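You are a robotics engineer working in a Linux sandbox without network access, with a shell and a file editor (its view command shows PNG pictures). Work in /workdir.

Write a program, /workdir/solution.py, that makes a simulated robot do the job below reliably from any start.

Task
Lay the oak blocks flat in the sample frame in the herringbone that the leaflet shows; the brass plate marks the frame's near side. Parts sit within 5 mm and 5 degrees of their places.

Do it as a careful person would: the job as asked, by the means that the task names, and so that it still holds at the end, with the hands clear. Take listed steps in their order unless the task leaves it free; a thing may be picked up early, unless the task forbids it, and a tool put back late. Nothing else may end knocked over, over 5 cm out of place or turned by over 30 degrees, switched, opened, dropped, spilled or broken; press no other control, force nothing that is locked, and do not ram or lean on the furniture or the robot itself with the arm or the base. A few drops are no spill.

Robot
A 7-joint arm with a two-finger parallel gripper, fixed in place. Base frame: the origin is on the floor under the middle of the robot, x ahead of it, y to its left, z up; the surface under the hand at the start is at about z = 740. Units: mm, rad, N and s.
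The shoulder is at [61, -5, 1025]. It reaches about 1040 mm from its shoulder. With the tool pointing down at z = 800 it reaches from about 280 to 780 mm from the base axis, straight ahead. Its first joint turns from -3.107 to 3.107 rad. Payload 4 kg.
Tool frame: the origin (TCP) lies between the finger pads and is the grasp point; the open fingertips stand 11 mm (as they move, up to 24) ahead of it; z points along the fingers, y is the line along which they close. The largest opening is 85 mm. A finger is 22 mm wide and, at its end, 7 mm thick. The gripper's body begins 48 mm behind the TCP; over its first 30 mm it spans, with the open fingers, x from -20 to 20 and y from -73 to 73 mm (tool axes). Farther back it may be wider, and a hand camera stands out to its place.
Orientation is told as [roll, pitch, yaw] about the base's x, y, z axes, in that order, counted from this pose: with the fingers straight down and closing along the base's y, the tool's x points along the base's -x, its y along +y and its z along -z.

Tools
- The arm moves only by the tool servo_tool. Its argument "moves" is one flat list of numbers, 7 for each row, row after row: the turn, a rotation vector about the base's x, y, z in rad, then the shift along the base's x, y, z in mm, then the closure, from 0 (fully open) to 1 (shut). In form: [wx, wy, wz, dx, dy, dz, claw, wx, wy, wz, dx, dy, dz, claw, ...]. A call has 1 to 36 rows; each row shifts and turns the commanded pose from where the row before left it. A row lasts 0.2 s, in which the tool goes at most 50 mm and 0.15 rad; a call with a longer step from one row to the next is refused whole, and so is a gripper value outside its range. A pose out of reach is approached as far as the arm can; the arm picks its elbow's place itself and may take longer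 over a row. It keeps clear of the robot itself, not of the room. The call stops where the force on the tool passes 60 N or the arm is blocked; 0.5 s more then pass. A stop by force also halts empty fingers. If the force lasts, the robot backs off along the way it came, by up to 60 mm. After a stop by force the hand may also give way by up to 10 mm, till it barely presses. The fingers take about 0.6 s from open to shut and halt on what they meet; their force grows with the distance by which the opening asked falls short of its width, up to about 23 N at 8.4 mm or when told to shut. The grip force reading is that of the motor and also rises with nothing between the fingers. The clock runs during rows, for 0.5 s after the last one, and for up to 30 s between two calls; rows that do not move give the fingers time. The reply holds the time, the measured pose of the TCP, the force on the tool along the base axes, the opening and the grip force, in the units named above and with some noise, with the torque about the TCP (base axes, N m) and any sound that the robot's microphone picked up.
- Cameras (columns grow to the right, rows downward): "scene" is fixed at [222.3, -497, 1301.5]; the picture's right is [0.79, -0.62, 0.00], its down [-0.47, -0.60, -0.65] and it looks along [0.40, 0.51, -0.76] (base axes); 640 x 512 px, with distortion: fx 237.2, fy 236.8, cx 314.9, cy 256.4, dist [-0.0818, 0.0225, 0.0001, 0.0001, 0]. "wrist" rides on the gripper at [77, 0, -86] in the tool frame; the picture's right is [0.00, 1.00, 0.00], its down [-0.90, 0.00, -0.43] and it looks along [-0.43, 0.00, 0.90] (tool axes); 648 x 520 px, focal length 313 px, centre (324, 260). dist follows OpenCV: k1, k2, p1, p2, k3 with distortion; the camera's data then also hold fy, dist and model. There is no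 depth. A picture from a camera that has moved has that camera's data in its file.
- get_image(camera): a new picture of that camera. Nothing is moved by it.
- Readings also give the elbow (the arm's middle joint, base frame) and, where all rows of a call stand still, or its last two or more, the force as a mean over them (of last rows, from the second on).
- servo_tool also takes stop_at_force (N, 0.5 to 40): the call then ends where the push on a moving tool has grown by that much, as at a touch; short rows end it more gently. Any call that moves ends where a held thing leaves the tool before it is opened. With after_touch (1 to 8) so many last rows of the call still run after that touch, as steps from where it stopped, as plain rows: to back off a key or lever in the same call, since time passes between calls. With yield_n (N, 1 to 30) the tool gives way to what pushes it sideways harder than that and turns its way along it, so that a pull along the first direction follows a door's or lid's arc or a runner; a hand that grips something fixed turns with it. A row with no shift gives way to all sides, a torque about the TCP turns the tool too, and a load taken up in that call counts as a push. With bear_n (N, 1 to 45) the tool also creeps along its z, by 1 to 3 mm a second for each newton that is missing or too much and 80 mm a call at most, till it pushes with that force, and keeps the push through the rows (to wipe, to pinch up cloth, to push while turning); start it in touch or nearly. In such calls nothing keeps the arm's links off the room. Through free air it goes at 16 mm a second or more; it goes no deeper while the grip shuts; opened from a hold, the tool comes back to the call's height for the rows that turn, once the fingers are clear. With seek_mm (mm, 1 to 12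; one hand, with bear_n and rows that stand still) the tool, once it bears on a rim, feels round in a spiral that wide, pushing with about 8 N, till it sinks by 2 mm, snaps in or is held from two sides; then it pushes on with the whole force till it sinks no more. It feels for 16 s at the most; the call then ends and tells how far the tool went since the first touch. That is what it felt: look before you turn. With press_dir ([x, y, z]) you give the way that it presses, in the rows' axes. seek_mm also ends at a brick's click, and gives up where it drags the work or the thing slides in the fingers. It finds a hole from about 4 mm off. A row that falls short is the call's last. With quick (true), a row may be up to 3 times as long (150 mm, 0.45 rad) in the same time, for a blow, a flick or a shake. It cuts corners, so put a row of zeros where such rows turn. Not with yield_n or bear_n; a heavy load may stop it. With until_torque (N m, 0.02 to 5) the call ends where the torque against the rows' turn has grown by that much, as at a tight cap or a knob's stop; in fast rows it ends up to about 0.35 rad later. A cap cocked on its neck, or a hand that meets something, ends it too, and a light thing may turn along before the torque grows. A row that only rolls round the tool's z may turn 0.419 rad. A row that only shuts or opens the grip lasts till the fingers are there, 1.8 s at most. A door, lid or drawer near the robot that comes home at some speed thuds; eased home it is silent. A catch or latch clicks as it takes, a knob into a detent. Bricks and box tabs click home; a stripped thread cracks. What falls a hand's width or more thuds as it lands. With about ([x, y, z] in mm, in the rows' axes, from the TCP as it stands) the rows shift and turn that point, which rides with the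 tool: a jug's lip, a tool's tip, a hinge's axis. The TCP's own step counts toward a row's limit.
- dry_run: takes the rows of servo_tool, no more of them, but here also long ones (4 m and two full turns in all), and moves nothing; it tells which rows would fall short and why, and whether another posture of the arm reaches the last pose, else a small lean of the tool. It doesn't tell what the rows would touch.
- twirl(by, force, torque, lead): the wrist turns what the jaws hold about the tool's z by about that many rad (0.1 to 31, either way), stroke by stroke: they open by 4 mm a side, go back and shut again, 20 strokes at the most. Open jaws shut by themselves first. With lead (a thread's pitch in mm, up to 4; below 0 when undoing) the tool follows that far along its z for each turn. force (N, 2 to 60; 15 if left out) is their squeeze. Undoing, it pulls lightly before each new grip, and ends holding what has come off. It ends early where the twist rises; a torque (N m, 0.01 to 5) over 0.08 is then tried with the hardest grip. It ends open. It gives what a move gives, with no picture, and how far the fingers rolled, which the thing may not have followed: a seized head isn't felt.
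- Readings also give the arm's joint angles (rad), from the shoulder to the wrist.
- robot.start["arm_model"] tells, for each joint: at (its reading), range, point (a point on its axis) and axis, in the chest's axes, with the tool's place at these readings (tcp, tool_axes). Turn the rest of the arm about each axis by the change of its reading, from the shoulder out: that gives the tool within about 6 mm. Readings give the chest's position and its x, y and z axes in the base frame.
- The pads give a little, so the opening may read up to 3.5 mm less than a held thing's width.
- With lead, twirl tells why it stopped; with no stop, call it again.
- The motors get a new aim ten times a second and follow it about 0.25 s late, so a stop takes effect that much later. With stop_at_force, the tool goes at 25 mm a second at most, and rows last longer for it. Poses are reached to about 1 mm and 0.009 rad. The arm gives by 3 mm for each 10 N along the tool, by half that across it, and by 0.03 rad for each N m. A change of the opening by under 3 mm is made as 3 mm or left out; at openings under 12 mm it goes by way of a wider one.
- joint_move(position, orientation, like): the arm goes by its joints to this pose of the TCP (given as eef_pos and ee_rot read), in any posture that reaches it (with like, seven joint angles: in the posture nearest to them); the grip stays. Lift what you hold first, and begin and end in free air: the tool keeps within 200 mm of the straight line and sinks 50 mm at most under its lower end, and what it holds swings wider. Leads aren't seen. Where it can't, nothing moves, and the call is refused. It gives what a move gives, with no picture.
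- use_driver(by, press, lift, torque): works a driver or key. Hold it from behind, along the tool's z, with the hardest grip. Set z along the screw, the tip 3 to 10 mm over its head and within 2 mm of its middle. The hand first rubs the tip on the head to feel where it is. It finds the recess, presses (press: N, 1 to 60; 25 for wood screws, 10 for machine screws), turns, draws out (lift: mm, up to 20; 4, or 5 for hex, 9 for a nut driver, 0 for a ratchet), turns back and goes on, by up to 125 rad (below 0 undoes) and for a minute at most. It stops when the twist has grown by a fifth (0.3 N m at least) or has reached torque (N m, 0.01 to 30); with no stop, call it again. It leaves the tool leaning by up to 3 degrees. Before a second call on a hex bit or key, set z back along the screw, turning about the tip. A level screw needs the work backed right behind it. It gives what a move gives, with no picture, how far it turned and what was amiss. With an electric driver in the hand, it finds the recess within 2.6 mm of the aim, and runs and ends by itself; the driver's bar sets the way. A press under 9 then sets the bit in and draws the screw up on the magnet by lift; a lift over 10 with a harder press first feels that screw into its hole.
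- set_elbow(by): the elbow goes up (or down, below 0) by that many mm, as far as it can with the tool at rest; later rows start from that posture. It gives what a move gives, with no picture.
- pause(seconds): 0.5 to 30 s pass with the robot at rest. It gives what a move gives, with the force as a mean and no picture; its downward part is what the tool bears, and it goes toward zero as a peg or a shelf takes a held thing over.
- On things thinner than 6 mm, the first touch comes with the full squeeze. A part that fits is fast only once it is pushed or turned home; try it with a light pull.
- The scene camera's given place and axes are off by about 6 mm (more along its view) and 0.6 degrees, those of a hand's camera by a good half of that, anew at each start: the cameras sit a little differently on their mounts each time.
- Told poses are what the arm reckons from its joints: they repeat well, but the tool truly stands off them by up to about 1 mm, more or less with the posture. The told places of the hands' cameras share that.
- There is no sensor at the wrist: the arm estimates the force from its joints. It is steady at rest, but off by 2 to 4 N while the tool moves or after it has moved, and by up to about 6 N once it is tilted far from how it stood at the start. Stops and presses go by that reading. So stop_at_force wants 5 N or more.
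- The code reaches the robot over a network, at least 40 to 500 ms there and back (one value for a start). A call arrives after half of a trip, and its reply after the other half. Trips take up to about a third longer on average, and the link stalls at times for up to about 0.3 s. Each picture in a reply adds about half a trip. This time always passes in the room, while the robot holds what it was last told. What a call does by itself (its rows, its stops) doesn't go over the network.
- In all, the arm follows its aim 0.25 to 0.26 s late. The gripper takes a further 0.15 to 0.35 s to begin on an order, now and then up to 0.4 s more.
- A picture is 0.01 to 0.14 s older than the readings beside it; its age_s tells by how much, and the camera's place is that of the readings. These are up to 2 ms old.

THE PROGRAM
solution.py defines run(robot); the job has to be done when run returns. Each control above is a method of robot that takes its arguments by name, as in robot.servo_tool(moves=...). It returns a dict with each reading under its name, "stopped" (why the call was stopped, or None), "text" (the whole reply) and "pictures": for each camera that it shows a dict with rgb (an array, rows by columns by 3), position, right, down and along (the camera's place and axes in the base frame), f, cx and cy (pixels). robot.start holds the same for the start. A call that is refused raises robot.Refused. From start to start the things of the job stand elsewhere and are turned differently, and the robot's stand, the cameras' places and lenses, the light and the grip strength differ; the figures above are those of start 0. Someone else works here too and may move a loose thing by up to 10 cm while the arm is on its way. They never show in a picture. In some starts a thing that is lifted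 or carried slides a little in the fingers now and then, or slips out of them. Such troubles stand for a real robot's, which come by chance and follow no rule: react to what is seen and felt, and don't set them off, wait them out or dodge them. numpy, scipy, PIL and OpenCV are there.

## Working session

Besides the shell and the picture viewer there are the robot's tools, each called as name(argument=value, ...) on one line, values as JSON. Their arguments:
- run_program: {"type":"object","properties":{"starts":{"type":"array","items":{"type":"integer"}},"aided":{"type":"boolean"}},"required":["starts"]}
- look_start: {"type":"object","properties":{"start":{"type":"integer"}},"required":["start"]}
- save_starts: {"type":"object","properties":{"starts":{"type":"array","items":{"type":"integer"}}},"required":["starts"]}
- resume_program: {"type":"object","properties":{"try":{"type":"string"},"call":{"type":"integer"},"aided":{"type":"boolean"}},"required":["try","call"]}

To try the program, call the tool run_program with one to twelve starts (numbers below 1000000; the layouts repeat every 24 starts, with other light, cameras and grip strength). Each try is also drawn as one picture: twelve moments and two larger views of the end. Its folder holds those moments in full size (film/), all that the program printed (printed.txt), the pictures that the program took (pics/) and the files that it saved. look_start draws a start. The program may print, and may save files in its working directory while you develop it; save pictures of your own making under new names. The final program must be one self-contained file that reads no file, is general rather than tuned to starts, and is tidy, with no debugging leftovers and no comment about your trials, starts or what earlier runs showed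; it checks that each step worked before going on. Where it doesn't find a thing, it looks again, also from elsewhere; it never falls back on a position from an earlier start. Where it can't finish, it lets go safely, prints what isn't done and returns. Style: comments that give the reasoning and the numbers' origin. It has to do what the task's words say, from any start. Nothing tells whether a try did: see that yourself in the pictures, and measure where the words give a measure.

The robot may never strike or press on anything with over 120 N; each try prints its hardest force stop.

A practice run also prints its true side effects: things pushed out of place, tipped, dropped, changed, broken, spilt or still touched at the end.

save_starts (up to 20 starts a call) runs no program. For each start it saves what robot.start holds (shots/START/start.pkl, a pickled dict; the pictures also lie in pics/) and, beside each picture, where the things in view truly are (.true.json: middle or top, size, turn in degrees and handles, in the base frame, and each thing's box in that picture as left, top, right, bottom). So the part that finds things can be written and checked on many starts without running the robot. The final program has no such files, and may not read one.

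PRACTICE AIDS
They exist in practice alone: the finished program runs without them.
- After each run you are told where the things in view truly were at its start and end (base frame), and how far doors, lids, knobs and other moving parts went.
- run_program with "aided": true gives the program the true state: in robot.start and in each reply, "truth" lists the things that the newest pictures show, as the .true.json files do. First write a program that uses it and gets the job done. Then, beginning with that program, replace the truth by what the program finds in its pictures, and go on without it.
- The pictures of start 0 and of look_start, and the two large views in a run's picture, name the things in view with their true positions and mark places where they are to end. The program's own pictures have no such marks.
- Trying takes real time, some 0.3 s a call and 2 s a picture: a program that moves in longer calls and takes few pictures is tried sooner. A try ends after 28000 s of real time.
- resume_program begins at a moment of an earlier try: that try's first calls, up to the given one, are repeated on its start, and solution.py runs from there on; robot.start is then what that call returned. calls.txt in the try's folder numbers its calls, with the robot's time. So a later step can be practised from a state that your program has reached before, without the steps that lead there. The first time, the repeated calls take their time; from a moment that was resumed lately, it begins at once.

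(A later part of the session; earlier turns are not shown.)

```bash
cd /workdir && cat mk.sh ed.py lg.sh && cat parts/p1.py parts/p2.py
```

```text
#!/bin/bash
cd /workdir
cat parts/p1.py parts/p2.py parts/p3.py parts/p3b.py parts/p4.py parts/p5.py parts/p6.py > sol_dev.py
if [ "$1" = final ]; then grep -v '#DEV' sol_dev.py > solution.py; else cp sol_dev.py solution.py; fi
python -c "import solution" && wc -l solution.py
def sub(part,*pairs):
    f=f'/workdir/parts/{part}.py';s=open(f).read()
    for a,b in zip(pairs[::2],pairs[1::2]):
        if isinstance(a,tuple):
            i=s.index(a[0]);j=s.index(a[1],i) if a[1] else len(s);s=s[:i]+b+s[j:]
        else:
            assert s.count(a)==1,(s.count(a),a);s=s.replace(a,b)
    open(f,'w').write(s)
#!/bin/bash
# short digest of the given runs
for d in $(ls -d /workdir/runs/$1_*); do echo "== $(basename $d): grips $(grep -c '  grip' $d/log.txt) parks $(grep -c ^park $d/log.txt) slides $(grep -c ^slide $d/log.txt) searches $(grep -c ^search $d/log.txt) $(grep 'look ' $d/log.txt | tail -1)"; grep MISHAP $d/log.txt | sed -E 's/MISHAP (a .* block|the block)?//' | sort | uniq -c | tr '\n' ';' | tr -s ' '; echo; done
"""Lay eleven oak blocks in the sample frame in the leaflet's herringbone.

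Frame and blocks are boxes of known size, so they are measured by fitting such
boxes to the hand camera's pictures. Each block is taken by its top few
millimetres, measured again in the fingers against the frame, lowered where
there is most play, slid up to its neighbours and let go. What to do next is
always decided from where the blocks were last seen, so one that was moved,
has slipped or has hung up is just found again and dealt with where it lies.

Units are mm, rad and N. The hand's axes are those that ee_rot turns: x away
from the camera, y along the closing fingers, z from the TCP up to the wrist.
"""
import functools
import itertools
from collections import Counter, namedtuple

import cv2
import numpy as np
from scipy.spatial.transform import Rotation
np.set_printoptions(precision=2, suppress=True, linewidth=200)  #DEV
def LOG(*a): print(*a, file=open('log.txt', 'a'))  #DEV
import pickle, copy, time  #DEV
DATA, JOB = [], []  #DEV
def RECORD(arm, pic):  #DEV
    b = JOB[0].bench; P = lambda p: p and (p.centre.copy(), p.axes.copy(), getattr(p, 'size', 0), getattr(p, 'shade', 0))  #DEV
    DATA.append(dict(pic={k: v for k, v in pic.items() if k != 'rgb'}, hand=P(arm.pose), width=arm.width, frame=P(b.frame), leaflet=P(b.leaflet), blocks=[P(x) for x in b.blocks], mount=P(b.rig.mount), gains=b.rig.gains, bench=b.rig.bench, outline=b.outline))  #DEV
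    LOG('      look', len(DATA) - 1, 'cpu', round(time.process_time())); DATA[-1]['n'] = arm.count; pickle.dump(DATA, open('data.pkl', 'wb'))  #DEV

# ---------------------------------------------------------------- the parts

BENCH_GUESS = 740.0                  # from the job's text; a touch refines it
CELL = 40.0                          # the pattern's pitch; blocks are 1 mm less
THICK = 20.0                         # of a block
BEVEL = 0.8                          # on a block's edges
FRAME_SIZE = (269.0, 189.0, 29.0)    # outside
WELL = np.array([120.5, 80.5])       # half the room between the frame's walls
FLOOR = 18.0                         # the frame's floor above the bench
LEAFLET_SIZE = (420.0, 297.0, 8.0)   # A3 on a board
LEAFLET_SLOPE = np.radians(60)

# The leaflet's view from above as 6 x 4 cells, counted from the near left
# corner with the brass plate nearest. `step` is the leaflet's step. Within a
# step the order leaves each block an open side or the low rim beside it as
# long as that is possible. Each joint has 1 mm of play; `offset` (x, y) spends
# that of the early joints on the blocks that have to close a line.
Slot = namedtuple("Slot", "step shade column row columns rows offset")
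PATTERN = (
    Slot(2, "smoked", 0, 2, 1, 2, (-1.0, 1.0)),
    Slot(2, "smoked", 1, 3, 1, 1, (-1.6, 1.0)),
    Slot(2, "pale", 2, 3, 3, 1, (-1.8, 1.0)),
    Slot(2, "smoked", 5, 1, 1, 3, (1.0, 1.0)),
    Slot(3, "smoked", 4, 0, 1, 3, (0.5, 0.4)),
    Slot(3, "pale", 1, 2, 3, 1, (-0.2, 1.5)),
    Slot(3, "smoked", 3, 0, 1, 2, (1.0, 0.7)),
    Slot(3, "pale", 0, 1, 3, 1, (0.5, 1.5)),
    Slot(4, "smoked", 2, 0, 1, 1, (1.5, 0.7)),
    Slot(4, "pale", 0, 0, 2, 1, (0.7, 0.7)),
    Slot(4, "pale", 5, 0, 1, 1, (-0.3, 0.4)),
)

# ----------------------------------------------------------------- geometry

UP = np.array([0.0, 0.0, 1.0])
SIGNS = np.array(list(itertools.product((-1.0, 1.0), repeat=3)))


def turn(vector):
    return Rotation.from_rotvec(vector).as_matrix()


def turn_of(matrix):
    return Rotation.from_matrix(matrix).as_rotvec()


def length(vectors):
    return np.linalg.norm(vectors, axis=-1)


def unit(vectors):
    return vectors / np.maximum(length(vectors), 1e-9)[..., None]


def wrap(angle, period=2 * np.pi):
    return (angle + period / 2) % period - period / 2


def swing(start, end):
    """The shortest rotation vector from one direction to another."""
    axis = np.cross(start, end)
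    return unit(axis) * np.arctan2(length(axis), start @ end)


class Pose:
    """A place and three axes (columns) in the base frame."""

    def __init__(self, centre, axes):
        self.centre = np.array(centre, float)
        self.axes = np.array(axes, float)

    def local(self, points):
        return (points - self.centre) @ self.axes

    def world(self, points):
        return self.centre + np.asarray(points, float) @ self.axes.T

    def __matmul__(self, other):
        return Pose(self.world(other.centre), self.axes @ other.axes)

    def inverse(self):
        return Pose(-self.centre @ self.axes, self.axes.T)

    def shifted(self, shift):
        return Pose(self.centre + shift, self.axes)

    def put(self, pose):
        self.centre, self.axes = pose.centre.copy(), pose.axes.copy()

    def move(self, shift, rotation, pivot):
        matrix = turn(rotation)
        self.centre = pivot + matrix @ (self.centre - pivot) + shift
        self.axes = matrix @ self.axes

    @property
    def yaw(self):
        return np.arctan2(self.axes[1, 0], self.axes[0, 0])

    @property
    def tilt(self):
        return np.arccos(min(1.0, abs(self.axes[2, 2])))


class Box(Pose):
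    """A thing or a part of one; `shade` tells what it looks like."""

    def __init__(self, centre, axes, size, shade):
        super().__init__(centre, axes)
        self.size = tuple(size)
        self.half = np.array(size) / 2
        self.shade = shade

    def at(self, pose):
        return Box(pose.centre, pose.axes, self.size, self.shade)

    def part(self, centre, size, shade):
        return Box(self.world(centre), self.axes, size, shade)

    @property
    def kind(self):
        return self.shade, self.size

    @property
    def corners(self):
        return self.world(SIGNS * self.half)

    def distance(self, points):
        """From the surface; below 0 inside."""
        beyond = np.abs(self.local(points)) - self.half
        return length(np.maximum(beyond, 0)) + np.minimum(beyond.max(-1), 0)

    def hit(self, origins, rays):
        """The multiple of each ray at which it enters the box, else inf."""
        along = rays @ self.axes
        along = np.where(np.abs(along) < 1e-9, 1e-9, along)
        middle, spread = -self.local(origins) / along, self.half / np.abs(along)
        enter, leave = (middle - spread).max(-1), (middle + spread).min(-1)
        return np.where((enter < leave) & (leave > 0), enter, np.inf)


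def block_size(cells):
    return cells * CELL - 1, CELL - 1, THICK


def kind_of(slot):
    return slot.shade, block_size(slot.columns * slot.rows)


def name_of(kind):
    shade, size = kind
    return f"{('square', 'short', 'long')[int(size[0] // CELL)]} {shade} block"


def slot_pose(slot):
    """In the frame's axes. Pale grain runs along the frame, smoked across."""
    return Pose([CELL * (slot.column + slot.columns / 2 - 3),
                 CELL * (slot.row + slot.rows / 2 - 2),
                 FLOOR + THICK / 2 - FRAME_SIZE[2] / 2],
                turn(UP * (np.pi / 2 if slot.shade == "smoked" else 0)))


def frame_parts(frame):
    """The floor and the four walls."""
    long, wide, high = FRAME_SIZE
    wall = long / 2 - WELL[0]
    parts = [frame.part([0, 0, (FLOOR - high) / 2], (long, wide, FLOOR), "frame")]
    for side in (-1, 1):
        x, y = side * (WELL + wall / 2)
        parts.append(frame.part([x, 0, 0], (wall, wide, high), "frame"))
        parts.append(frame.part([0, y, 0], (long, wall, high), "frame"))
    return parts


def brass_plate(frame):
    """Its top face, on the middle of the near wall."""
    return frame.part([0, -89.65, 15.2], (79.6, 11.3, 0.2), "brass")


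def height_under(points, things, bench):
    """The top of whatever lies at the points' x and y."""
    sky = bench + 500
    origins = np.array(points, float)
    origins[..., 2] = sky
    height = np.full(origins.shape[:-1], bench)
    for thing in things:
        height = np.maximum(height, sky - thing.hit(origins, -UP))
    return height


@functools.lru_cache(maxsize=None)
def edge_points(size, pitch):
    """Points along a box's edges, with the edge's way and its faces' normals."""
    half, axes, rows = np.array(size) / 2, np.eye(3), []
    for k, s, t in itertools.product(range(3), (-1, 1), (-1, 1)):
        first, second = s * axes[k - 1], t * axes[k - 2]
        count = max(2, round(size[k] / pitch))
        for share in (np.arange(count) + 0.5) / count * 2 - 1:
            point = (first + second) * half + axes[k] * share * (half[k] - 1.5)
            rows.append((point, axes[k], first, second))
    return tuple(np.array(column) for column in zip(*rows))


@functools.lru_cache(maxsize=None)
def face_points(size, pitch):
    """Points over a box's faces, with their normals and the area of each."""
    half, axes, rows = np.array(size) / 2, np.eye(3), []
    counts = [max(2, round(side / pitch)) for side in size]
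    ticks = [((np.arange(n) + 0.5) / n * 2 - 1) * h for n, h in zip(counts, half)]
    for k, s in itertools.product(range(3), (-1, 1)):
        area = size[k - 1] * size[k - 2] / counts[k - 1] / counts[k - 2]
        for a, b in itertools.product(ticks[k - 1], ticks[k - 2]):
            point = s * half[k] * axes[k] + a * axes[k - 1] + b * axes[k - 2]
            rows.append((point, s * axes[k], area))
    return tuple(np.array(column) for column in zip(*rows))


# ----------------------------------------------------------------- pictures

def ramp(value, low, high):
    """0 at `low`, 1 at `high`, straight between."""
    return np.clip((value - low) / (high - low), 0, 1)


def tones(rgb):
    """Log brightness, log red over green and log green over blue.

    The two ratios hardly change with shadow; 6 grey levels calm dark noise.
    """
    log = np.log(np.maximum(rgb, 0) + 6)
    return log.mean(-1), log[..., 0] - log[..., 1], log[..., 1] - log[..., 2]


def sample(image, pixels):
    """Bilinear values at an (n, m, 2) array of pixels."""
    pixels = pixels.astype(np.float32)
    return cv2.remap(image, pixels[..., 0], pixels[..., 1], cv2.INTER_LINEAR,
                     borderMode=cv2.BORDER_REPLICATE)


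class Rig:
    """What is learnt about the set-up: bench, camera mount and colour cast."""

    def __init__(self):
        self.bench = BENCH_GUESS
        self.mount = Pose(np.zeros(3), np.eye(3))
        self.gains = np.ones(3, np.float32)

    def balance(self, pictures):
        """Make the bench, the commonest nearly grey surface, exactly grey."""
        rgb = np.vstack([p["rgb"][::4, ::4].reshape(-1, 3) for p in pictures]).astype(float)
        _, red, yellow = tones(rgb)
        rgb = rgb[(np.hypot(red, yellow) < 0.25) & (rgb.mean(1) > 70)]
        self.gains = (1 / np.median(rgb / rgb.mean(1, keepdims=True), 0)).astype(np.float32)


class Camera:
    """The geometry of one picture."""

    def __init__(self, picture, mount=None):
        self.told = Pose(picture["position"],
                         np.column_stack([picture[k] for k in ("right", "down", "along")]))
        self.mount = mount
        self.focal = np.array([picture["f"], picture.get("fy", picture["f"])])
        self.middle = np.array([picture["cx"], picture["cy"]])
        self.radial = picture.get("dist")
        self.rgb = picture["rgb"].astype(np.float32)
        self.shape = self.rgb.shape[:2]

    @property
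    def eye(self):
        return self.told @ self.mount if self.mount else self.told

    def project(self, points):
        seen = self.eye.local(points)
        flat = seen[..., :2] / np.maximum(seen[..., 2:], 1)
        if self.radial is not None:
            square = np.minimum((flat ** 2).sum(-1, keepdims=True), 9)
            flat = flat * (1 + self.radial[0] * square + self.radial[1] * square ** 2)
        return flat * self.focal + self.middle

    def rays(self, pixels):
        """One unit deep; for the hand camera, whose lens does not distort."""
        flat = (pixels - self.middle) / self.focal
        return np.concatenate([flat, np.ones_like(flat[..., :1])], -1) @ self.eye.axes.T

    def on_level(self, pixels, height):
        rays, eye = self.rays(pixels), self.eye.centre
        return eye + rays * (height - eye[2]) / np.minimum(rays[..., 2:], -1e-3)

    def index(self, pixels):
        """Row and column; what lies outside lands on the picture's border."""
        return (np.clip(pixels[..., 1] + 0.5, 0, self.shape[0] - 1).astype(int),
                np.clip(pixels[..., 0] + 0.5, 0, self.shape[1] - 1).astype(int))

    def cover(self, boxes, margin=0):
        """The pixels that the boxes cover, widened by `margin` pixels."""
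        mask = np.zeros(self.shape, np.uint8)
        for box in boxes:
            points = np.vstack([box.corners, box.world(edge_points(box.size, 30)[0])])
            points = points[self.eye.local(points)[:, 2] > 10]
            if len(points) > 2:
                pixels = self.project(points).round().astype(np.int32)
                cv2.fillConvexPoly(mask, cv2.convexHull(pixels), 1)
        return cv2.dilate(mask, np.ones((2 * margin + 1,) * 2, np.uint8)) > 0


class View(Camera):
    """A picture of the hand camera, with its pixels sorted by material."""

    def __init__(self, rig, picture, hand, opening):
        super().__init__(picture, rig.mount)
        self.rgb *= rig.gains
        self.clear = ~self.cover([part.at(hand @ part) for part in gripper_parts(opening)], 7)
        self.clear[:3] = self.clear[-3:] = self.clear[:, :3] = self.clear[:, -3:] = False
        light, red, yellow = tones(cv2.GaussianBlur(self.rgb, (0, 0), 1.0))
        # Exposure follows the subject, so brightness is taken against the bench.
        grey = self.clear & (np.hypot(red, yellow) < 0.06) & (light > np.log(70))
        light -= np.median(light[grey]) if grey.sum() > 2000 else np.log(140)
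        # Typical (light, red, yellow): pale oak (0.1, 0.18, 0.31), smoked oak
        # (-0.4, 0.32, 0.30), frame (-0.6, 0.18, 0.16), brass (-0.2, 0.24, 0.9).
        brass = ramp(yellow - red, 0.3, 0.42)
        smoked = (ramp(red - 0.08 * ramp(light, -0.7, -1.4), 0.21, 0.26)
                  * ramp(yellow - red, 0.15, 0.09))
        pale = (ramp(yellow, 0.12, 0.22) * ramp(red, 0.05, 0.11) * (1 - smoked) * (1 - brass)
                * ramp(yellow - red + 0.15 * light, -0.02, 0.04))
        wood = ramp(red + 0.08 * np.clip(-light, 0, 0.8), 0.06, 0.11)
        self.share = {"pale": pale, "smoked": smoked, "brass": brass, "wood": wood,
                      "frame": wood * ramp(light, -0.15, -0.3) * (1 - smoked) * (1 - pale)}


# --------------------------------------------------- fitting boxes to edges

Edges = namedtuple("Edges", "points slopes misses weights")


def visible_edges(view, box, others):
    """Edge points in plain sight, their pixels, outward normals and weights."""
    is_block = box.shade in ("pale", "smoked")
    points, ways, first, second = edge_points(box.size, 2.5 if is_block else 4)
    eye = view.eye.centre
    sight = box.local(eye) - points
    facing = np.array([(unit(sight) * normal).sum(1) for normal in (first, second)])
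    outline = (facing > 0).sum(0) == 1
    # An edge between two seen faces counts on blocks only, only round the
    # bright top, and only where the side shows 4 pixels wide or more.
    top = box.axes[2]
    crease = (is_block & (np.maximum(first @ top, second @ top) > 0.7)
              & (facing.min(0) * THICK * view.focal[0] / length(sight) > 4))
    side = np.where((first @ top < second @ top)[:, None], first - second, second - first)
    out = unit(np.cross(ways, sight))
    out *= np.sign((out * np.where(outline[:, None], first + second, side)).sum(1))[:, None]
    if is_block:
        cut = np.minimum(np.abs((first * out).sum(1)), np.abs((second * out).sum(1)))
        points = points - BEVEL * np.where(outline[:, None], out * cut[:, None],
                                           (first + second) / 2)
    # Creases are rounded and lower edges lie in shadow: both count less.
    weights = np.where(outline & ((first + second) @ top > -0.5), 1.0, 0.3)
    points, ways, out = box.world(points), ways @ box.axes.T, out @ box.axes.T
    pixels = view.project(points)
    keep = (outline | crease) & view.clear[view.index(pixels)]
    if box.shade == "frame":
        keep &= brass_plate(box).distance(points) > 6
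    for other in others:
        if other is not box and keep.any():
            keep &= other.hit(eye, points - eye) > 1 - 2 / length(sight)
    normals = unit(view.project(points + ways) - pixels)[:, ::-1] * (1, -1)
    normals *= np.sign((normals * (view.project(points + out) - pixels)).sum(1))[:, None]
    return points[keep], pixels[keep], normals[keep], weights[keep]


def contrast(rgb):
    """Change per pixel along rows that are sampled at half pixels.

    Hue counts more than brightness, which shadows change too.
    """
    change = np.gradient(cv2.GaussianBlur(rgb, (7, 1), 1.2), 0.5, axis=1)
    bright = change.mean(-1)
    return np.sqrt(bright ** 2 + 3 * ((change - bright[..., None]) ** 2).sum(-1))


def find_edges(view, box, others, reach):
    """Look up to `reach` mm across each expected edge for the real one.

    Gives the points, how many pixels each moves per mm of shift, by how many
    pixels each misses, and weights that are 0 where no edge was found.
    """
    points, pixels, normals, weights = visible_edges(view, box, others)
    if not len(points):
        return Edges(points, points, weights, weights)
    slopes = np.column_stack([((view.project(points + axis * 0.1) - pixels) * normals).sum(1)
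                              for axis in np.eye(3)]) / 0.1
    span = np.maximum(reach * length(slopes), 2.0)[:, None]
    steps = np.arange(-np.ceil(span.max()) - 3, np.ceil(span.max()) + 3.1, 0.5)
    line = pixels[:, None] + steps[:, None] * normals[:, None]
    along = (normals[:, ::-1] * (1, -1))[:, None]
    rgb = np.mean([sample(view.rgb, line + k * along) for k in range(-2, 3)], 0)
    # Blur mixes light, not grey levels: only with the gamma of 2.2 undone does
    # the steepest change lie on the edge, whichever side is the brighter.
    steepness = contrast(rgb ** 2.2)
    strength = contrast(rgb)
    rgb = cv2.GaussianBlur(rgb, (7, 1), 1.2)
    inner, outer = tones(np.roll(rgb, 3, 1)), tones(np.roll(rgb, -3, 1))
    darker, greyer, bluer = (a - b for a, b in zip(inner, outer))
    # Going outward, the material's own colour has to end at its edge.
    sense = {"pale": np.maximum(darker / 0.15, bluer / 0.1),
             "smoked": np.maximum(darker / 0.15, greyer / 0.07),
             "brass": bluer / 0.2,
             "frame": np.maximum(-darker / 0.4, greyer / 0.05) * (outer[1] < 0.08)
             * (inner[2] - inner[1] < 0.15)}[box.shade]
    own = np.roll(sample(view.share["wood" if box.shade == "frame" else box.shade], line), 5, 1)
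    peak = (steepness >= np.roll(steepness, 1, 1)) & (steepness > np.roll(steepness, -1, 1))
    merit = (np.sqrt(strength) * ramp(sense, 0.2, 1) * (0.4 + 0.6 * own) * peak
             * (np.abs(steps) <= span) * np.exp(-0.7 * (steps / span) ** 2))
    rows, best = np.arange(len(points)), np.clip(merit.argmax(1), 1, len(steps) - 2)
    before, top, after = (steepness[rows, best + k] for k in (-1, 0, 1))
    fraction = np.clip((after - before) / np.maximum(2 * (2 * top - before - after), 1e-6), -1, 1)
    return Edges(points, slopes, steps[best] + 0.5 * fraction,
                 weights * ramp(merit[rows, best], 0.7, 2.2))


def trust(edges, reach):
    """Least-squares weights that fade out for stray edges (Cauchy's).

    Errors run along an edge, so a point counts as good to a pixel only.
    """
    scale = np.maximum(0.35 * reach * length(edges.slopes), 0.6)
    return edges.weights / (1 + (edges.misses / scale) ** 2)


def levers(edges, pivot, axes):
    """Pixels per shift along, and per turn about, the given axes."""
    return np.hstack([edges.slopes @ axes, np.cross(edges.points - pivot, edges.slopes) @ axes])


def fit(views, boxes, others, doubt, reaches=(5, 3, 2, 1.2, 1.2), axes=np.eye(3)):
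    """Move the boxes, as one body, onto the edges in the views.

    `doubt` is how far their pose may be off: three shifts and three turns.
    """
    doubt, total = np.array(doubt, float), np.zeros(6)
    for reach in reaches:
        pivot = boxes[0].centre
        normal, right = np.eye(6), -total
        for view, box in itertools.product(views, boxes):
            edges = find_edges(view, box, others, reach)
            rows = levers(edges, pivot, axes) * doubt
            weighted = rows.T * trust(edges, reach)
            normal, right = normal + weighted @ rows, right + weighted @ edges.misses
        step = np.linalg.solve(normal, right)
        total = total + step
        for box in boxes:
            box.move(axes @ (step * doubt)[:3], axes @ (step * doubt)[3:], pivot)


def edge_support(views, boxes, others):
    """The share of the expected edges that show within a millimetre or so."""
    found = expected = 0.0
    for view, box in itertools.product(views, boxes):
        edges = find_edges(view, box, others, 1.5)
        weights = visible_edges(view, box, others)[3]
        near = np.abs(edges.misses) < np.maximum(1.3, 0.9 * length(edges.slopes))
        found += weights[near & (edges.weights > 0.2 * weights)].sum()
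        expected += weights.sum()
    return found / max(expected, 8)


def turn_to_grain(view, block):
    """Let a square block's x run along its grain, as the longer blocks' does."""
    ticks = np.arange(-14, 15.0)
    top = block.world(grid(ticks, ticks, [np.sign(block.axes[2, 2]) * THICK / 2]))
    light = tones(sample(view.rgb, view.project(top).reshape(len(ticks), -1, 2)))[0]
    along, across = (np.diff(light.mean(1 - k)).std() for k in (0, 1))
    if along > across:
        block.axes = block.axes @ turn(UP * np.pi / 2)


def calibrate(rig, views, frame, blocks):
    """Find the camera's true seat, so that all views agree on all things.

    Unknown are the seat (off by some 3 mm and 0.006 rad), each thing's place
    on the bench and the arm's own error (under 1 mm) at each view.
    """
    bodies = [[frame, brass_plate(frame)]] + [[block] for block in blocks]
    doubt = np.array([4] * 3 + [0.01] * 3 + [10, 10, 0.2] * len(bodies) + [0.15] * 3 * len(views))
    total = np.zeros(len(doubt))
    for reach in (7, 5, 3, 2, 1.2, 1.2):
        normal, right = np.eye(len(doubt)), -total
        for (v, view), (b, body) in itertools.product(enumerate(views), enumerate(bodies)):
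            for box in body:
                edges = find_edges(view, box, blocks + [frame] * (b > 0), reach)
                rows = np.zeros((len(edges.points), len(doubt) // 3, 3))
                rows[:, :2] = -levers(edges, view.eye.centre, view.eye.axes).reshape(-1, 2, 3)
                rows[:, 2 + b] = levers(edges, body[0].centre, np.eye(3))[:, (0, 1, 5)]
                rows[:, 2 + len(bodies) + v] = -edges.slopes
                rows = rows.reshape(-1, len(doubt)) * doubt
                weighted = rows.T * trust(edges, reach)
                normal, right = normal + weighted @ rows, right + weighted @ edges.misses
        step = np.linalg.solve(normal, right)
        total = total + step
        step = (step * doubt).reshape(-1, 3)
        rig.mount.put(rig.mount @ Pose(step[0], turn(step[1])))
        for body, (x, y, angle) in zip(bodies, step[2:]):
            pivot = body[0].centre
            for box in body:
                box.move([x, y, 0], UP * angle, pivot)
        for view, shift in zip(views, step[2 + len(bodies):]):
            view.told = view.told.shifted(shift)
```

```bash
cd /workdir && cat parts/p3.py parts/p3b.py
```

```text
# ----------------------------------------------------------- finding things

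def evolve(score, population, spread, rng, rounds=8, keep=30, brood=600):
    """Random search: breed from the best, with steps that shrink to a tenth."""
    merit = score(population)
    for scale in np.geomspace(1, 0.1, rounds):
        best = np.argsort(-merit)[:keep]
        young = population[rng.choice(best, brood)]
        young = young + (rng.normal(size=young.shape) * spread * scale
                         * (rng.random(young.shape) < 0.7))
        population = np.vstack([population[best], young])
        merit = np.concatenate([merit[best], score(young)])
    return population[merit.argmax()], merit.max()


def spread_out(places, points):
    """The points as they lie for each (x, y, yaw) of `places`."""
    moved = points @ turn(places[:, 2:] * UP).transpose(0, 2, 1)
    return moved + (places * (1, 1, 0))[:, None]


def grid(*ticks):
    return np.stack(np.meshgrid(*ticks, indexing="ij"), -1).reshape(-1, len(ticks))


def find_leaflet(scenes, views, bench, rng):
    """The leaflet's board, which the hand must miss and whose prints are no blocks.

    It is known by its six drawings on white: roughly in the scene camera,
    which sees all of it, then more exactly in the hand camera's views.
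    """
    sheet = grid(np.arange(-203, 204, 14.5), np.arange(-21, 260, 14.0))
    shade = np.where(sheet[:, 1] < 0, 0.55, 1.0)
    # Each drawing's middle, size and brightness, from the sheet's lower middle.
    for x, y, wide, high, value in (
            (-138, 189, 108, 68, 0.2), (0, 192, 110, 72, 0.55), (135, 192, 110, 72, 0.5),
            (-138, 52, 110, 72, 0.65), (0, 75, 110, 70, 0.35), (135, 63, 122, 86, 0.35)):
        shade[(np.abs(sheet - (x, y)) < (wide / 2, high / 2)).all(1)] = value
    cos, sin = np.cos(LEAFLET_SLOPE), np.sin(LEAFLET_SLOPE)
    board = Pose([0, 0, bench + 5], [[0, cos, -sin], [-1, 0, 0], [0, sin, cos]])
    points = board.world(np.column_stack([sheet, np.zeros(len(sheet))]))

    def likeness(cameras, places):
        total = np.zeros(len(places))
        for camera, grey, clear in cameras:
            index = camera.index(camera.project(spread_out(places, points)))
            seen = clear[index]
            count = seen.sum(1, keepdims=True) + 1e-6
            a, b = (seen * (v - (v * seen).sum(1, keepdims=True) / count)
                    for v in (grey[index], shade))
            total += seen.mean(1) * (a * b).sum(1) / ((length(a) + 50) * (length(b) + 0.1))
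        return total

    def prepared(camera, clear):
        return camera, cv2.GaussianBlur(camera.rgb.mean(2), (0, 0), 2), clear

    inside = np.pad(np.ones(np.subtract(scenes[0].shape, 2), bool), 1)
    coarse = functools.partial(likeness, [prepared(scene, inside) for scene in scenes])
    places = grid(np.arange(550, 1150, 20), np.arange(-500, 501, 20), np.arange(-0.8, 0.81, 0.16))
    merit = np.concatenate([coarse(part) for part in np.array_split(places, 20)])
    place, merit = evolve(coarse, places[np.argsort(-merit)[:30]], (12, 12, 0.08), rng, brood=200)
    LOG('leaflet', place, merit)  #DEV
    if merit < 0.35 * len(scenes):
        return None
    fine = functools.partial(likeness, [prepared(view, view.clear) for view in views])
    near = place + rng.uniform(-1, 1, (300, 3)) * (35, 35, 0.06)
    closer, merit = evolve(fine, near, (6, 6, 0.03), rng, rounds=5, keep=10, brood=100)
    x, y, yaw = closer if merit > 0.25 else place
    board = Pose([x, y, 0], turn(UP * yaw)) @ board
    return Box(board.world([0, LEAFLET_SIZE[1] / 2, -LEAFLET_SIZE[2] / 2]), board.axes,
               LEAFLET_SIZE, "paper")


def patches(view, mask, height):
    """For each patch of the mask: its pixels laid on a level, and its area there."""
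    mask = cv2.morphologyEx(mask.astype(np.uint8), cv2.MORPH_OPEN, np.ones((5, 5), np.uint8))
    count, labels = cv2.connectedComponents(mask[::2, ::2])
    for label in range(1, count):
        points = view.on_level(np.argwhere(labels == label)[:, ::-1] * 2.0, height)
        depth = view.eye.local(points)[:, 2]
        area = 4 * (depth ** 3).sum() / view.focal.prod() / (view.eye.centre[2] - height)
        yield points, area


def find_frame(views, others, bench, rng):
    """The frame: a dark rim with bench round it and brass amid its near side."""
    rim, _, first, second = edge_points(FRAME_SIZE, 14)
    upper = (first + second)[:, 2] > 0
    rim, outward = rim[upper] + UP * (bench + FRAME_SIZE[2] / 2), (first + second)[upper] - UP
    plate = grid(np.arange(-32, 33, 8), [-89.5], [bench + FRAME_SIZE[2]])
    probes = ((rim - 6 * outward, "frame", 1), (plate, "brass", 0.5),
              (rim + 8 * outward, "wood", -0.5), (rim + 25 * outward, "frame", -0.5))

    def likeness(places):
        total = np.zeros(len(places))
        for points, material, weight in probes:
            found = seen = 0
            for view in views:
                index = view.index(view.project(spread_out(places, points)))
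                found += (view.share[material][index] * view.clear[index]).sum(1)
                seen += view.clear[index].sum(1)
            total += weight * found / np.maximum(seen, 0.6 * len(points))
        return total

    yaws, places = np.arange(0, 2 * np.pi, 0.08), []
    for view in views:
        mask = (view.share["brass"] > 0.5) & view.clear & ~view.cover(others, 4)
        for points, area in patches(view, mask, bench + FRAME_SIZE[2]):
            if 300 < area < 4000:
                x, y, _ = points.mean(0)
                places.append(np.column_stack([x - 89.5 * np.sin(yaws), y + 89.5 * np.cos(yaws), yaws]))
    if not places:
        return None
    (x, y, yaw), merit = evolve(likeness, np.vstack(places), (8, 8, 0.05), rng, brood=150)
    if merit < 0.7:
        return None
    frame = Box([x, y, bench + FRAME_SIZE[2] / 2], turn(UP * yaw), FRAME_SIZE, "frame")
    fit(views, [frame, brass_plate(frame)], [], (10, 10, 0, 0, 0, 0.1), (10, 7, 5, 3))
    return frame


def unexplained(view, shade, known):
    """The pixels of that shade which no known block or print accounts for."""
    accounted = view.cover([thing for thing in known if thing.shade != "frame"], 3)
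    return (view.share[shade] > 0.5) & view.clear & ~accounted


def colour_support(views, block, known):
    """How a block's place agrees with the colours.

    Gives how much of its top is in sight, the share of its seen faces that has
    its shade, and the share of a band round it into which that shade spills.
    """
    others = [thing for thing in known if thing is not block]
    points, normals, _ = face_points(block.size, 7)
    points, normals = block.world(points), normals @ block.axes.T
    sight, filled, seen, spilt, band = 0.0, 0.0, 1e-6, 0, 1
    for view in views:
        eye, index = view.eye.centre, view.index(view.project(points))
        facing = np.maximum((unit(eye - points) * normals).sum(1), 0)
        weights = facing * view.clear[index]
        if not weights.any():
            continue
        for other in others:
            weights = weights * (other.hit(eye, points - eye) > 0.99)
        sight = max(sight, weights.sum() / facing.sum())
        filled += weights @ view.share[block.shade][index]
        seen += weights.sum()
        grown = Box(block.centre, block.axes, np.add(block.size, (16, 16, 0)), block.shade)
        ring = view.cover([grown]) & ~view.cover([block], 2) & view.clear
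        spilt += (ring & unexplained(view, block.shade, others)).sum()
        band += ring.sum()
    return sight, filled / seen, spilt / band


class Evidence:
    """What one view says for or against a block of one shade at any pose."""

    WAYS = 8    # edge directions told apart

    def __init__(self, view, shade, known):
        self.view = view
        rows, columns = view.shape
        rays = view.rays(grid(np.arange(0, rows, 2.0), np.arange(0, columns, 2.0))[:, ::-1] + 0.5)
        depth, same = np.full(len(rays), np.inf), np.zeros(len(rays), bool)
        for thing in known:
            where = np.flatnonzero(view.cover([thing], 1)[::2, ::2])
            entry = thing.hit(view.eye.centre, rays[where])
            nearer = entry < depth[where]
            depth[where[nearer]] = entry[nearer]
            same[where[nearer]] = thing.shade in (shade, "paper")
        self.depth, same = (a.reshape((rows + 1) // 2, -1).repeat(2, 0).repeat(2, 1)[:rows, :columns]
                            for a in (depth, same))
        # The right colour speaks for a block unless a known thing explains it.
        same = cv2.dilate(same.astype(np.uint8), np.ones((5, 5), np.uint8)) > 0
        colour = 2 * view.share[shade] - 1
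        self.colour = cv2.GaussianBlur(np.where(same, np.minimum(colour, 0), colour) * view.clear,
                                       (0, 0), 2)
        log = np.log(cv2.GaussianBlur(view.rgb, (0, 0), 1.0) + 20)
        across, down = (cv2.Sobel(log, cv2.CV_32F, k, 1 - k) / 8 for k in (1, 0))
        self.edges = np.zeros((self.WAYS, rows, columns), np.float32)
        explained = np.zeros(self.edges.shape, np.uint8)
        for thing in known:
            _, pixels, normals, _ = visible_edges(view, thing, known)
            for pixel, normal, way in zip(pixels, normals, self.way(normals)):
                ends = (pixel + np.outer((-5, 5), normal[::-1] * (1, -1))).round().astype(int)
                for k in (way - 1, way, (way + 1) % self.WAYS):
                    cv2.line(explained[k], ends[0].tolist(), ends[1].tolist(), 1, 5)
        for k, angle in enumerate(np.arange(self.WAYS) * np.pi / self.WAYS):
            cos, sin = np.float32(np.cos(angle)), np.float32(np.sin(angle))
            step = np.abs(across * cos + down * sin) - np.abs(down * cos - across * sin)
            # Grain changes by up to 2 % a pixel, an edge by 6 % or more.
            edge = ramp(step.max(2), 0.02, 0.06) * view.clear * np.where(explained[k], 0.3, 1)
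            self.edges[k] = cv2.GaussianBlur(edge, (0, 0), 2)

    def way(self, normals):
        angle = np.arctan2(normals[..., 1], normals[..., 0])
        return np.round(angle * self.WAYS / np.pi).astype(int) % self.WAYS

    def score(self, centres, axes, size):
        """Matching area in mm2, with 8 mm2 more for each mm of matching edge."""
        view, eye = self.view, self.view.eye
        eyes = np.einsum("ni,nij->nj", eye.centre - centres, axes)

        def look(points):
            world = centres[:, None] + points @ axes.transpose(0, 2, 1)
            pixels = view.project(world)
            index = view.index(pixels)
            return pixels, index, (world - eye.centre) @ eye.axes[:, 2] < self.depth[index] + 4

        def facing(points, normals):
            return (eyes @ normals.T - (points * normals).sum(1)) / length(eyes)[:, None]

        points, normals, areas = face_points(size, 10)
        _, index, seen = look(points)
        total = (self.colour[index] * seen * np.maximum(facing(points, normals), 0)) @ areas
        points, ways, first, second = edge_points(size, 10)
        pixels, index, seen = look(points)
        seen &= np.maximum(facing(points, first), facing(points, second)) > 0
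        way = self.way((look(points + ways)[0] - pixels)[..., ::-1] * (1, -1))
        return total + 8 * 10 * ((self.edges[(way, *index)] - 0.15) * seen).sum(1)


def search_block(evidence, kind, seeds, known, bench, rng, tumbled):
    """The likeliest pose of a block near the seed points, and its score.

    It lies flat on the bench or, if `tumbled`, any way up on whatever is there.
    """
    shade, size = kind
    hull = np.vstack([SIGNS * size / 2, edge_points(size, 8)[0], face_points(size, 14)[0]])
    origin = seeds.mean(0) - (200, 200, 0)
    ticks = np.arange(0, 400, 2.0)
    ground = height_under(origin + grid(ticks, ticks, [0]), known if tumbled else [], bench)
    # Shrunk by 2 mm, so that a pose that is nearly right still fits its hole.
    ground = cv2.erode(ground.reshape(len(ticks), -1), np.ones((3, 3), np.uint8))

    def poses(genes):
        axes = Rotation.from_euler("ZYX", genes[:, 2:]).as_matrix()
        points = hull @ axes.transpose(0, 2, 1)
        cells = (points[..., :2] + genes[:, None, :2] - origin[:2]) / 2 + 0.5
        cells = np.clip(cells, 0, len(ticks) - 1).astype(int)
        rest = (ground[cells[..., 0], cells[..., 1]] - points[..., 2]).max(1)
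        return np.column_stack([genes[:, :2], rest]), axes

    def score(genes):
        parts = (poses(part) for part in np.array_split(genes, len(genes) // 500 + 1))
        return np.concatenate([sum(e.score(*part, size) for e in evidence) for part in parts])

    # Genes: x, y, yaw, pitch, roll. Each family starts from one way of lying:
    # flat, aslant, on a long side, on an end.
    families = [(0, 0, 0, 0)]
    if tumbled:
        families += [(0, 0, 0.3, 0.1), (0, 0, 0.1, 0.5), (0, 0, 0.3, 0.5),
                     (0, np.pi / 2, 0.15, 0.2), (np.pi / 2, 0, 0.1, 0)]
    found = []
    for pitch, roll, pitch_doubt, roll_doubt in families:
        count = 2500 if tumbled else 300
        genes = rng.normal(size=(count, 5)) * (10, 10, 10, pitch_doubt, roll_doubt)
        genes[:, 3:] += pitch, roll
        genes[:, :2] += (seeds[rng.choice(len(seeds), count), :2] + seeds.mean(0)[:2]) / 2
        genes[::2, :2] += rng.normal(size=(count // 2, 2)) * size[0] / 5
        spread = (6, 6, 0.2, pitch_doubt / 2, roll_doubt / 2)
        best, merit = evolve(score, genes, spread, rng, rounds=10 if tumbled else 6,
                             keep=count // 50, brood=count // 5)
        centres, axes = poses(best[None])
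        found.append((merit, Box(centres[0], axes[0], size, shade)))
    return max(found, key=lambda pair: pair[0])


class Bench:
    """Where the frame, the leaflet and the blocks were last seen."""

    def __init__(self):
        self.rig = Rig()
        self.rng = np.random.default_rng(0)
        self.frame = self.leaflet = self.outline = None
        self.blocks = []
        self.last_seen = []     # places of lost blocks, not yet searched

    def things(self, but=None):
        fixed = frame_parts(self.frame) + [self.leaflet] * (self.leaflet is not None)
        return fixed + [block for block in self.blocks if block is not but]

    @property
    def missing(self):
        return Counter(map(kind_of, PATTERN)) - Counter(block.kind for block in self.blocks)

    @property
    def laid(self):
        """The block in each filled slot; the job's 5 mm and 5 degrees, less a margin."""
        return {slot: block for slot, block in itertools.product(PATTERN, self.blocks)
                if self.is_near(block, slot, 4.2, np.radians(4)) and self.is_flat(block)}

    def is_near(self, block, slot, distance, angle):
        if block.kind != kind_of(slot):
            return False
        place = self.frame @ slot_pose(slot)
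        period = np.pi / 2 if slot.columns == slot.rows else np.pi
        return (length((block.centre - place.centre)[:2]) < distance
                and abs(wrap(block.yaw - place.yaw, period)) < angle)

    def stake_out(self):
        """Note the outline of all things: inside it there is bench for certain."""
        points = np.vstack([thing.corners[:, :2] for thing in self.things()] +
                           ([] if self.outline is None else [self.outline[:, 0]]))
        self.outline = cv2.convexHull(points.astype(np.float32))

    def inside(self, point):
        """How far a point lies inside that outline."""
        return cv2.pointPolygonTest(self.outline, (float(point[0]), float(point[1])), True)

    def move_frame(self, pose):
        """What lies in the frame goes with it."""
        change = pose @ self.frame.inverse()
        for block in self.blocks:
            if (np.abs(self.frame.local(block.centre)[:2]) < WELL).all():
                block.put(change @ block)
        self.frame.put(pose)

    def measure_frame(self, views):
        """Fit the frame anew; tells whether the views bear out that it is there."""
        trial, others = self.frame.at(self.frame), self.blocks
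        parts = [trial, brass_plate(trial)]
        fit(views, parts, others, (1, 1, 0, 0, 0, 0.003), (3, 2, 1.2, 1.2))
        support = edge_support(views, parts, others)
        LOG('   frame', trial.centre - self.frame.centre, round(np.degrees(trial.yaw - self.frame.yaw), 2), round(support, 2))  #DEV
        if support < 0.6:
            return False
        self.move_frame(trial)
        return True

    def ground(self, point):
        return float(height_under(point, frame_parts(self.frame)[:1], self.rig.bench))

    def is_flat(self, block):
        """Whether it lies on a broad face, right on the bench or the frame's floor."""
        rise = block.corners[:, 2].max() - THICK - self.ground(block.centre)
        return rise < 3.5 and block.tilt < 0.07

    def level(self, block):
        block.axes = turn(UP * block.yaw)
        block.centre[2] = self.ground(block.centre) + THICK / 2

    def measure(self, block, views, reach=5):
        """Fit the block anew; tells whether the views bear out that it is there."""
        others, trial = self.things(but=block), block.at(block)
        reaches = [r for r in (8, 5, 3, 2, 1.2, 1.2) if r <= reach]
        if self.is_flat(trial):
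            fit(views, [trial], others, (reach, reach, 0, 0, 0, 0.1), reaches)
        # Depth is told only from near, or by views from different sides.
        if len(views) > 1 or length(views[0].eye.centre - block.centre) < 230:
            fit(views, [trial], others, (3, 3, 3, 0.1, 0.1, 0.1), reaches)
        if self.is_flat(trial):
            self.level(trial)
            fit(views, [trial], others, (3, 3, 0, 0, 0, 0.1), reaches[-3:])
        _, filled, spilt = colour_support(views, trial, others)
        edges = edge_support(views, [trial], others)
        LOG('   measure', name_of(block.kind), trial.centre, round(np.degrees(trial.yaw), 1), round(np.degrees(trial.tilt), 1), np.array([filled, spilt, edges]))  #DEV
        # Colour that spills over is no fault while a block of that shade is
        # missing, which may lie close by. Sharp edges make up for a sheen.
        absent = sum(count for (shade, _), count in self.missing.items() if shade == block.shade)
        if absent > (block not in self.blocks) and self.outline is not None and self.inside(trial.centre) > 0:
            spilt = 0
        if edges < 0.6 or filled + edges < 1.25 or spilt > 0.08:
            return False
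        block.put(trial)
        return True

    def review(self, views, but=None):
        """Forget the blocks that should show in the views and do not."""
        for block in [block for block in self.blocks if block is not but]:
            sight, filled, spilt = colour_support(views, block, self.things())
            if sight > 0.7 and (filled < 0.6 or spilt > 0.15) and not self.measure(block, views, 8):
                self.forget(block)

    def forget(self, block):
        LOG('   forget', name_of(block.kind), block.centre)  #DEV
        self.blocks.remove(block)
        self.last_seen.append(np.r_[block.centre[:2], self.rig.bench + THICK])

    def discover(self, views, tumbled):
        """Search for the missing blocks wherever their colour is unaccounted for."""
        leads = []
        for view, shade in itertools.product(views, sorted({shade for shade, _ in self.missing})):
            mask = unexplained(view, shade, self.things())
            for points, area in patches(view, mask, self.rig.bench + THICK):
                # From a third of a square block's top to three long blocks.
                if 500 < area < 18000 and (self.inside(points.mean(0)) > -150 if tumbled
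                                           else length(points.mean(0) - SHOULDER) < 1100):
                    leads.append((length(points.mean(0) - view.eye.centre), view, shade, points))
        tried = []
        for _, view, shade, points in sorted(leads, key=lambda lead: lead[0]):
            kinds = [kind for kind in self.missing if kind[0] == shade]
            known, spot = self.things(), points.mean(0)
            still = unexplained(view, shade, known)[view.index(view.project(points))]
            if not kinds or still.mean() < 0.3 or any(length(spot - old) < 15 for old in tried):
                continue
            tried.append(spot)
            seeing = [v for v in views if v.clear[v.index(v.project(points))].mean() > 0.6]
            seeing = sorted(seeing, key=lambda v: length(spot - v.eye.centre))[:3]
            evidence = [Evidence(v, shade, known) for v in seeing]
            found = [search_block(evidence, kind, points[still], known, self.rig.bench,
                                  self.rng, tumbled) for kind in kinds]
            _, block = max(found, key=lambda pair: pair[0])
            LOG('  lead', shade, spot, len(seeing), np.array([f[0] for f in found]))  #DEV
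            if self.measure(block, seeing):
                self.blocks.append(block)
        if not self.missing:
            self.last_seen.clear()
```

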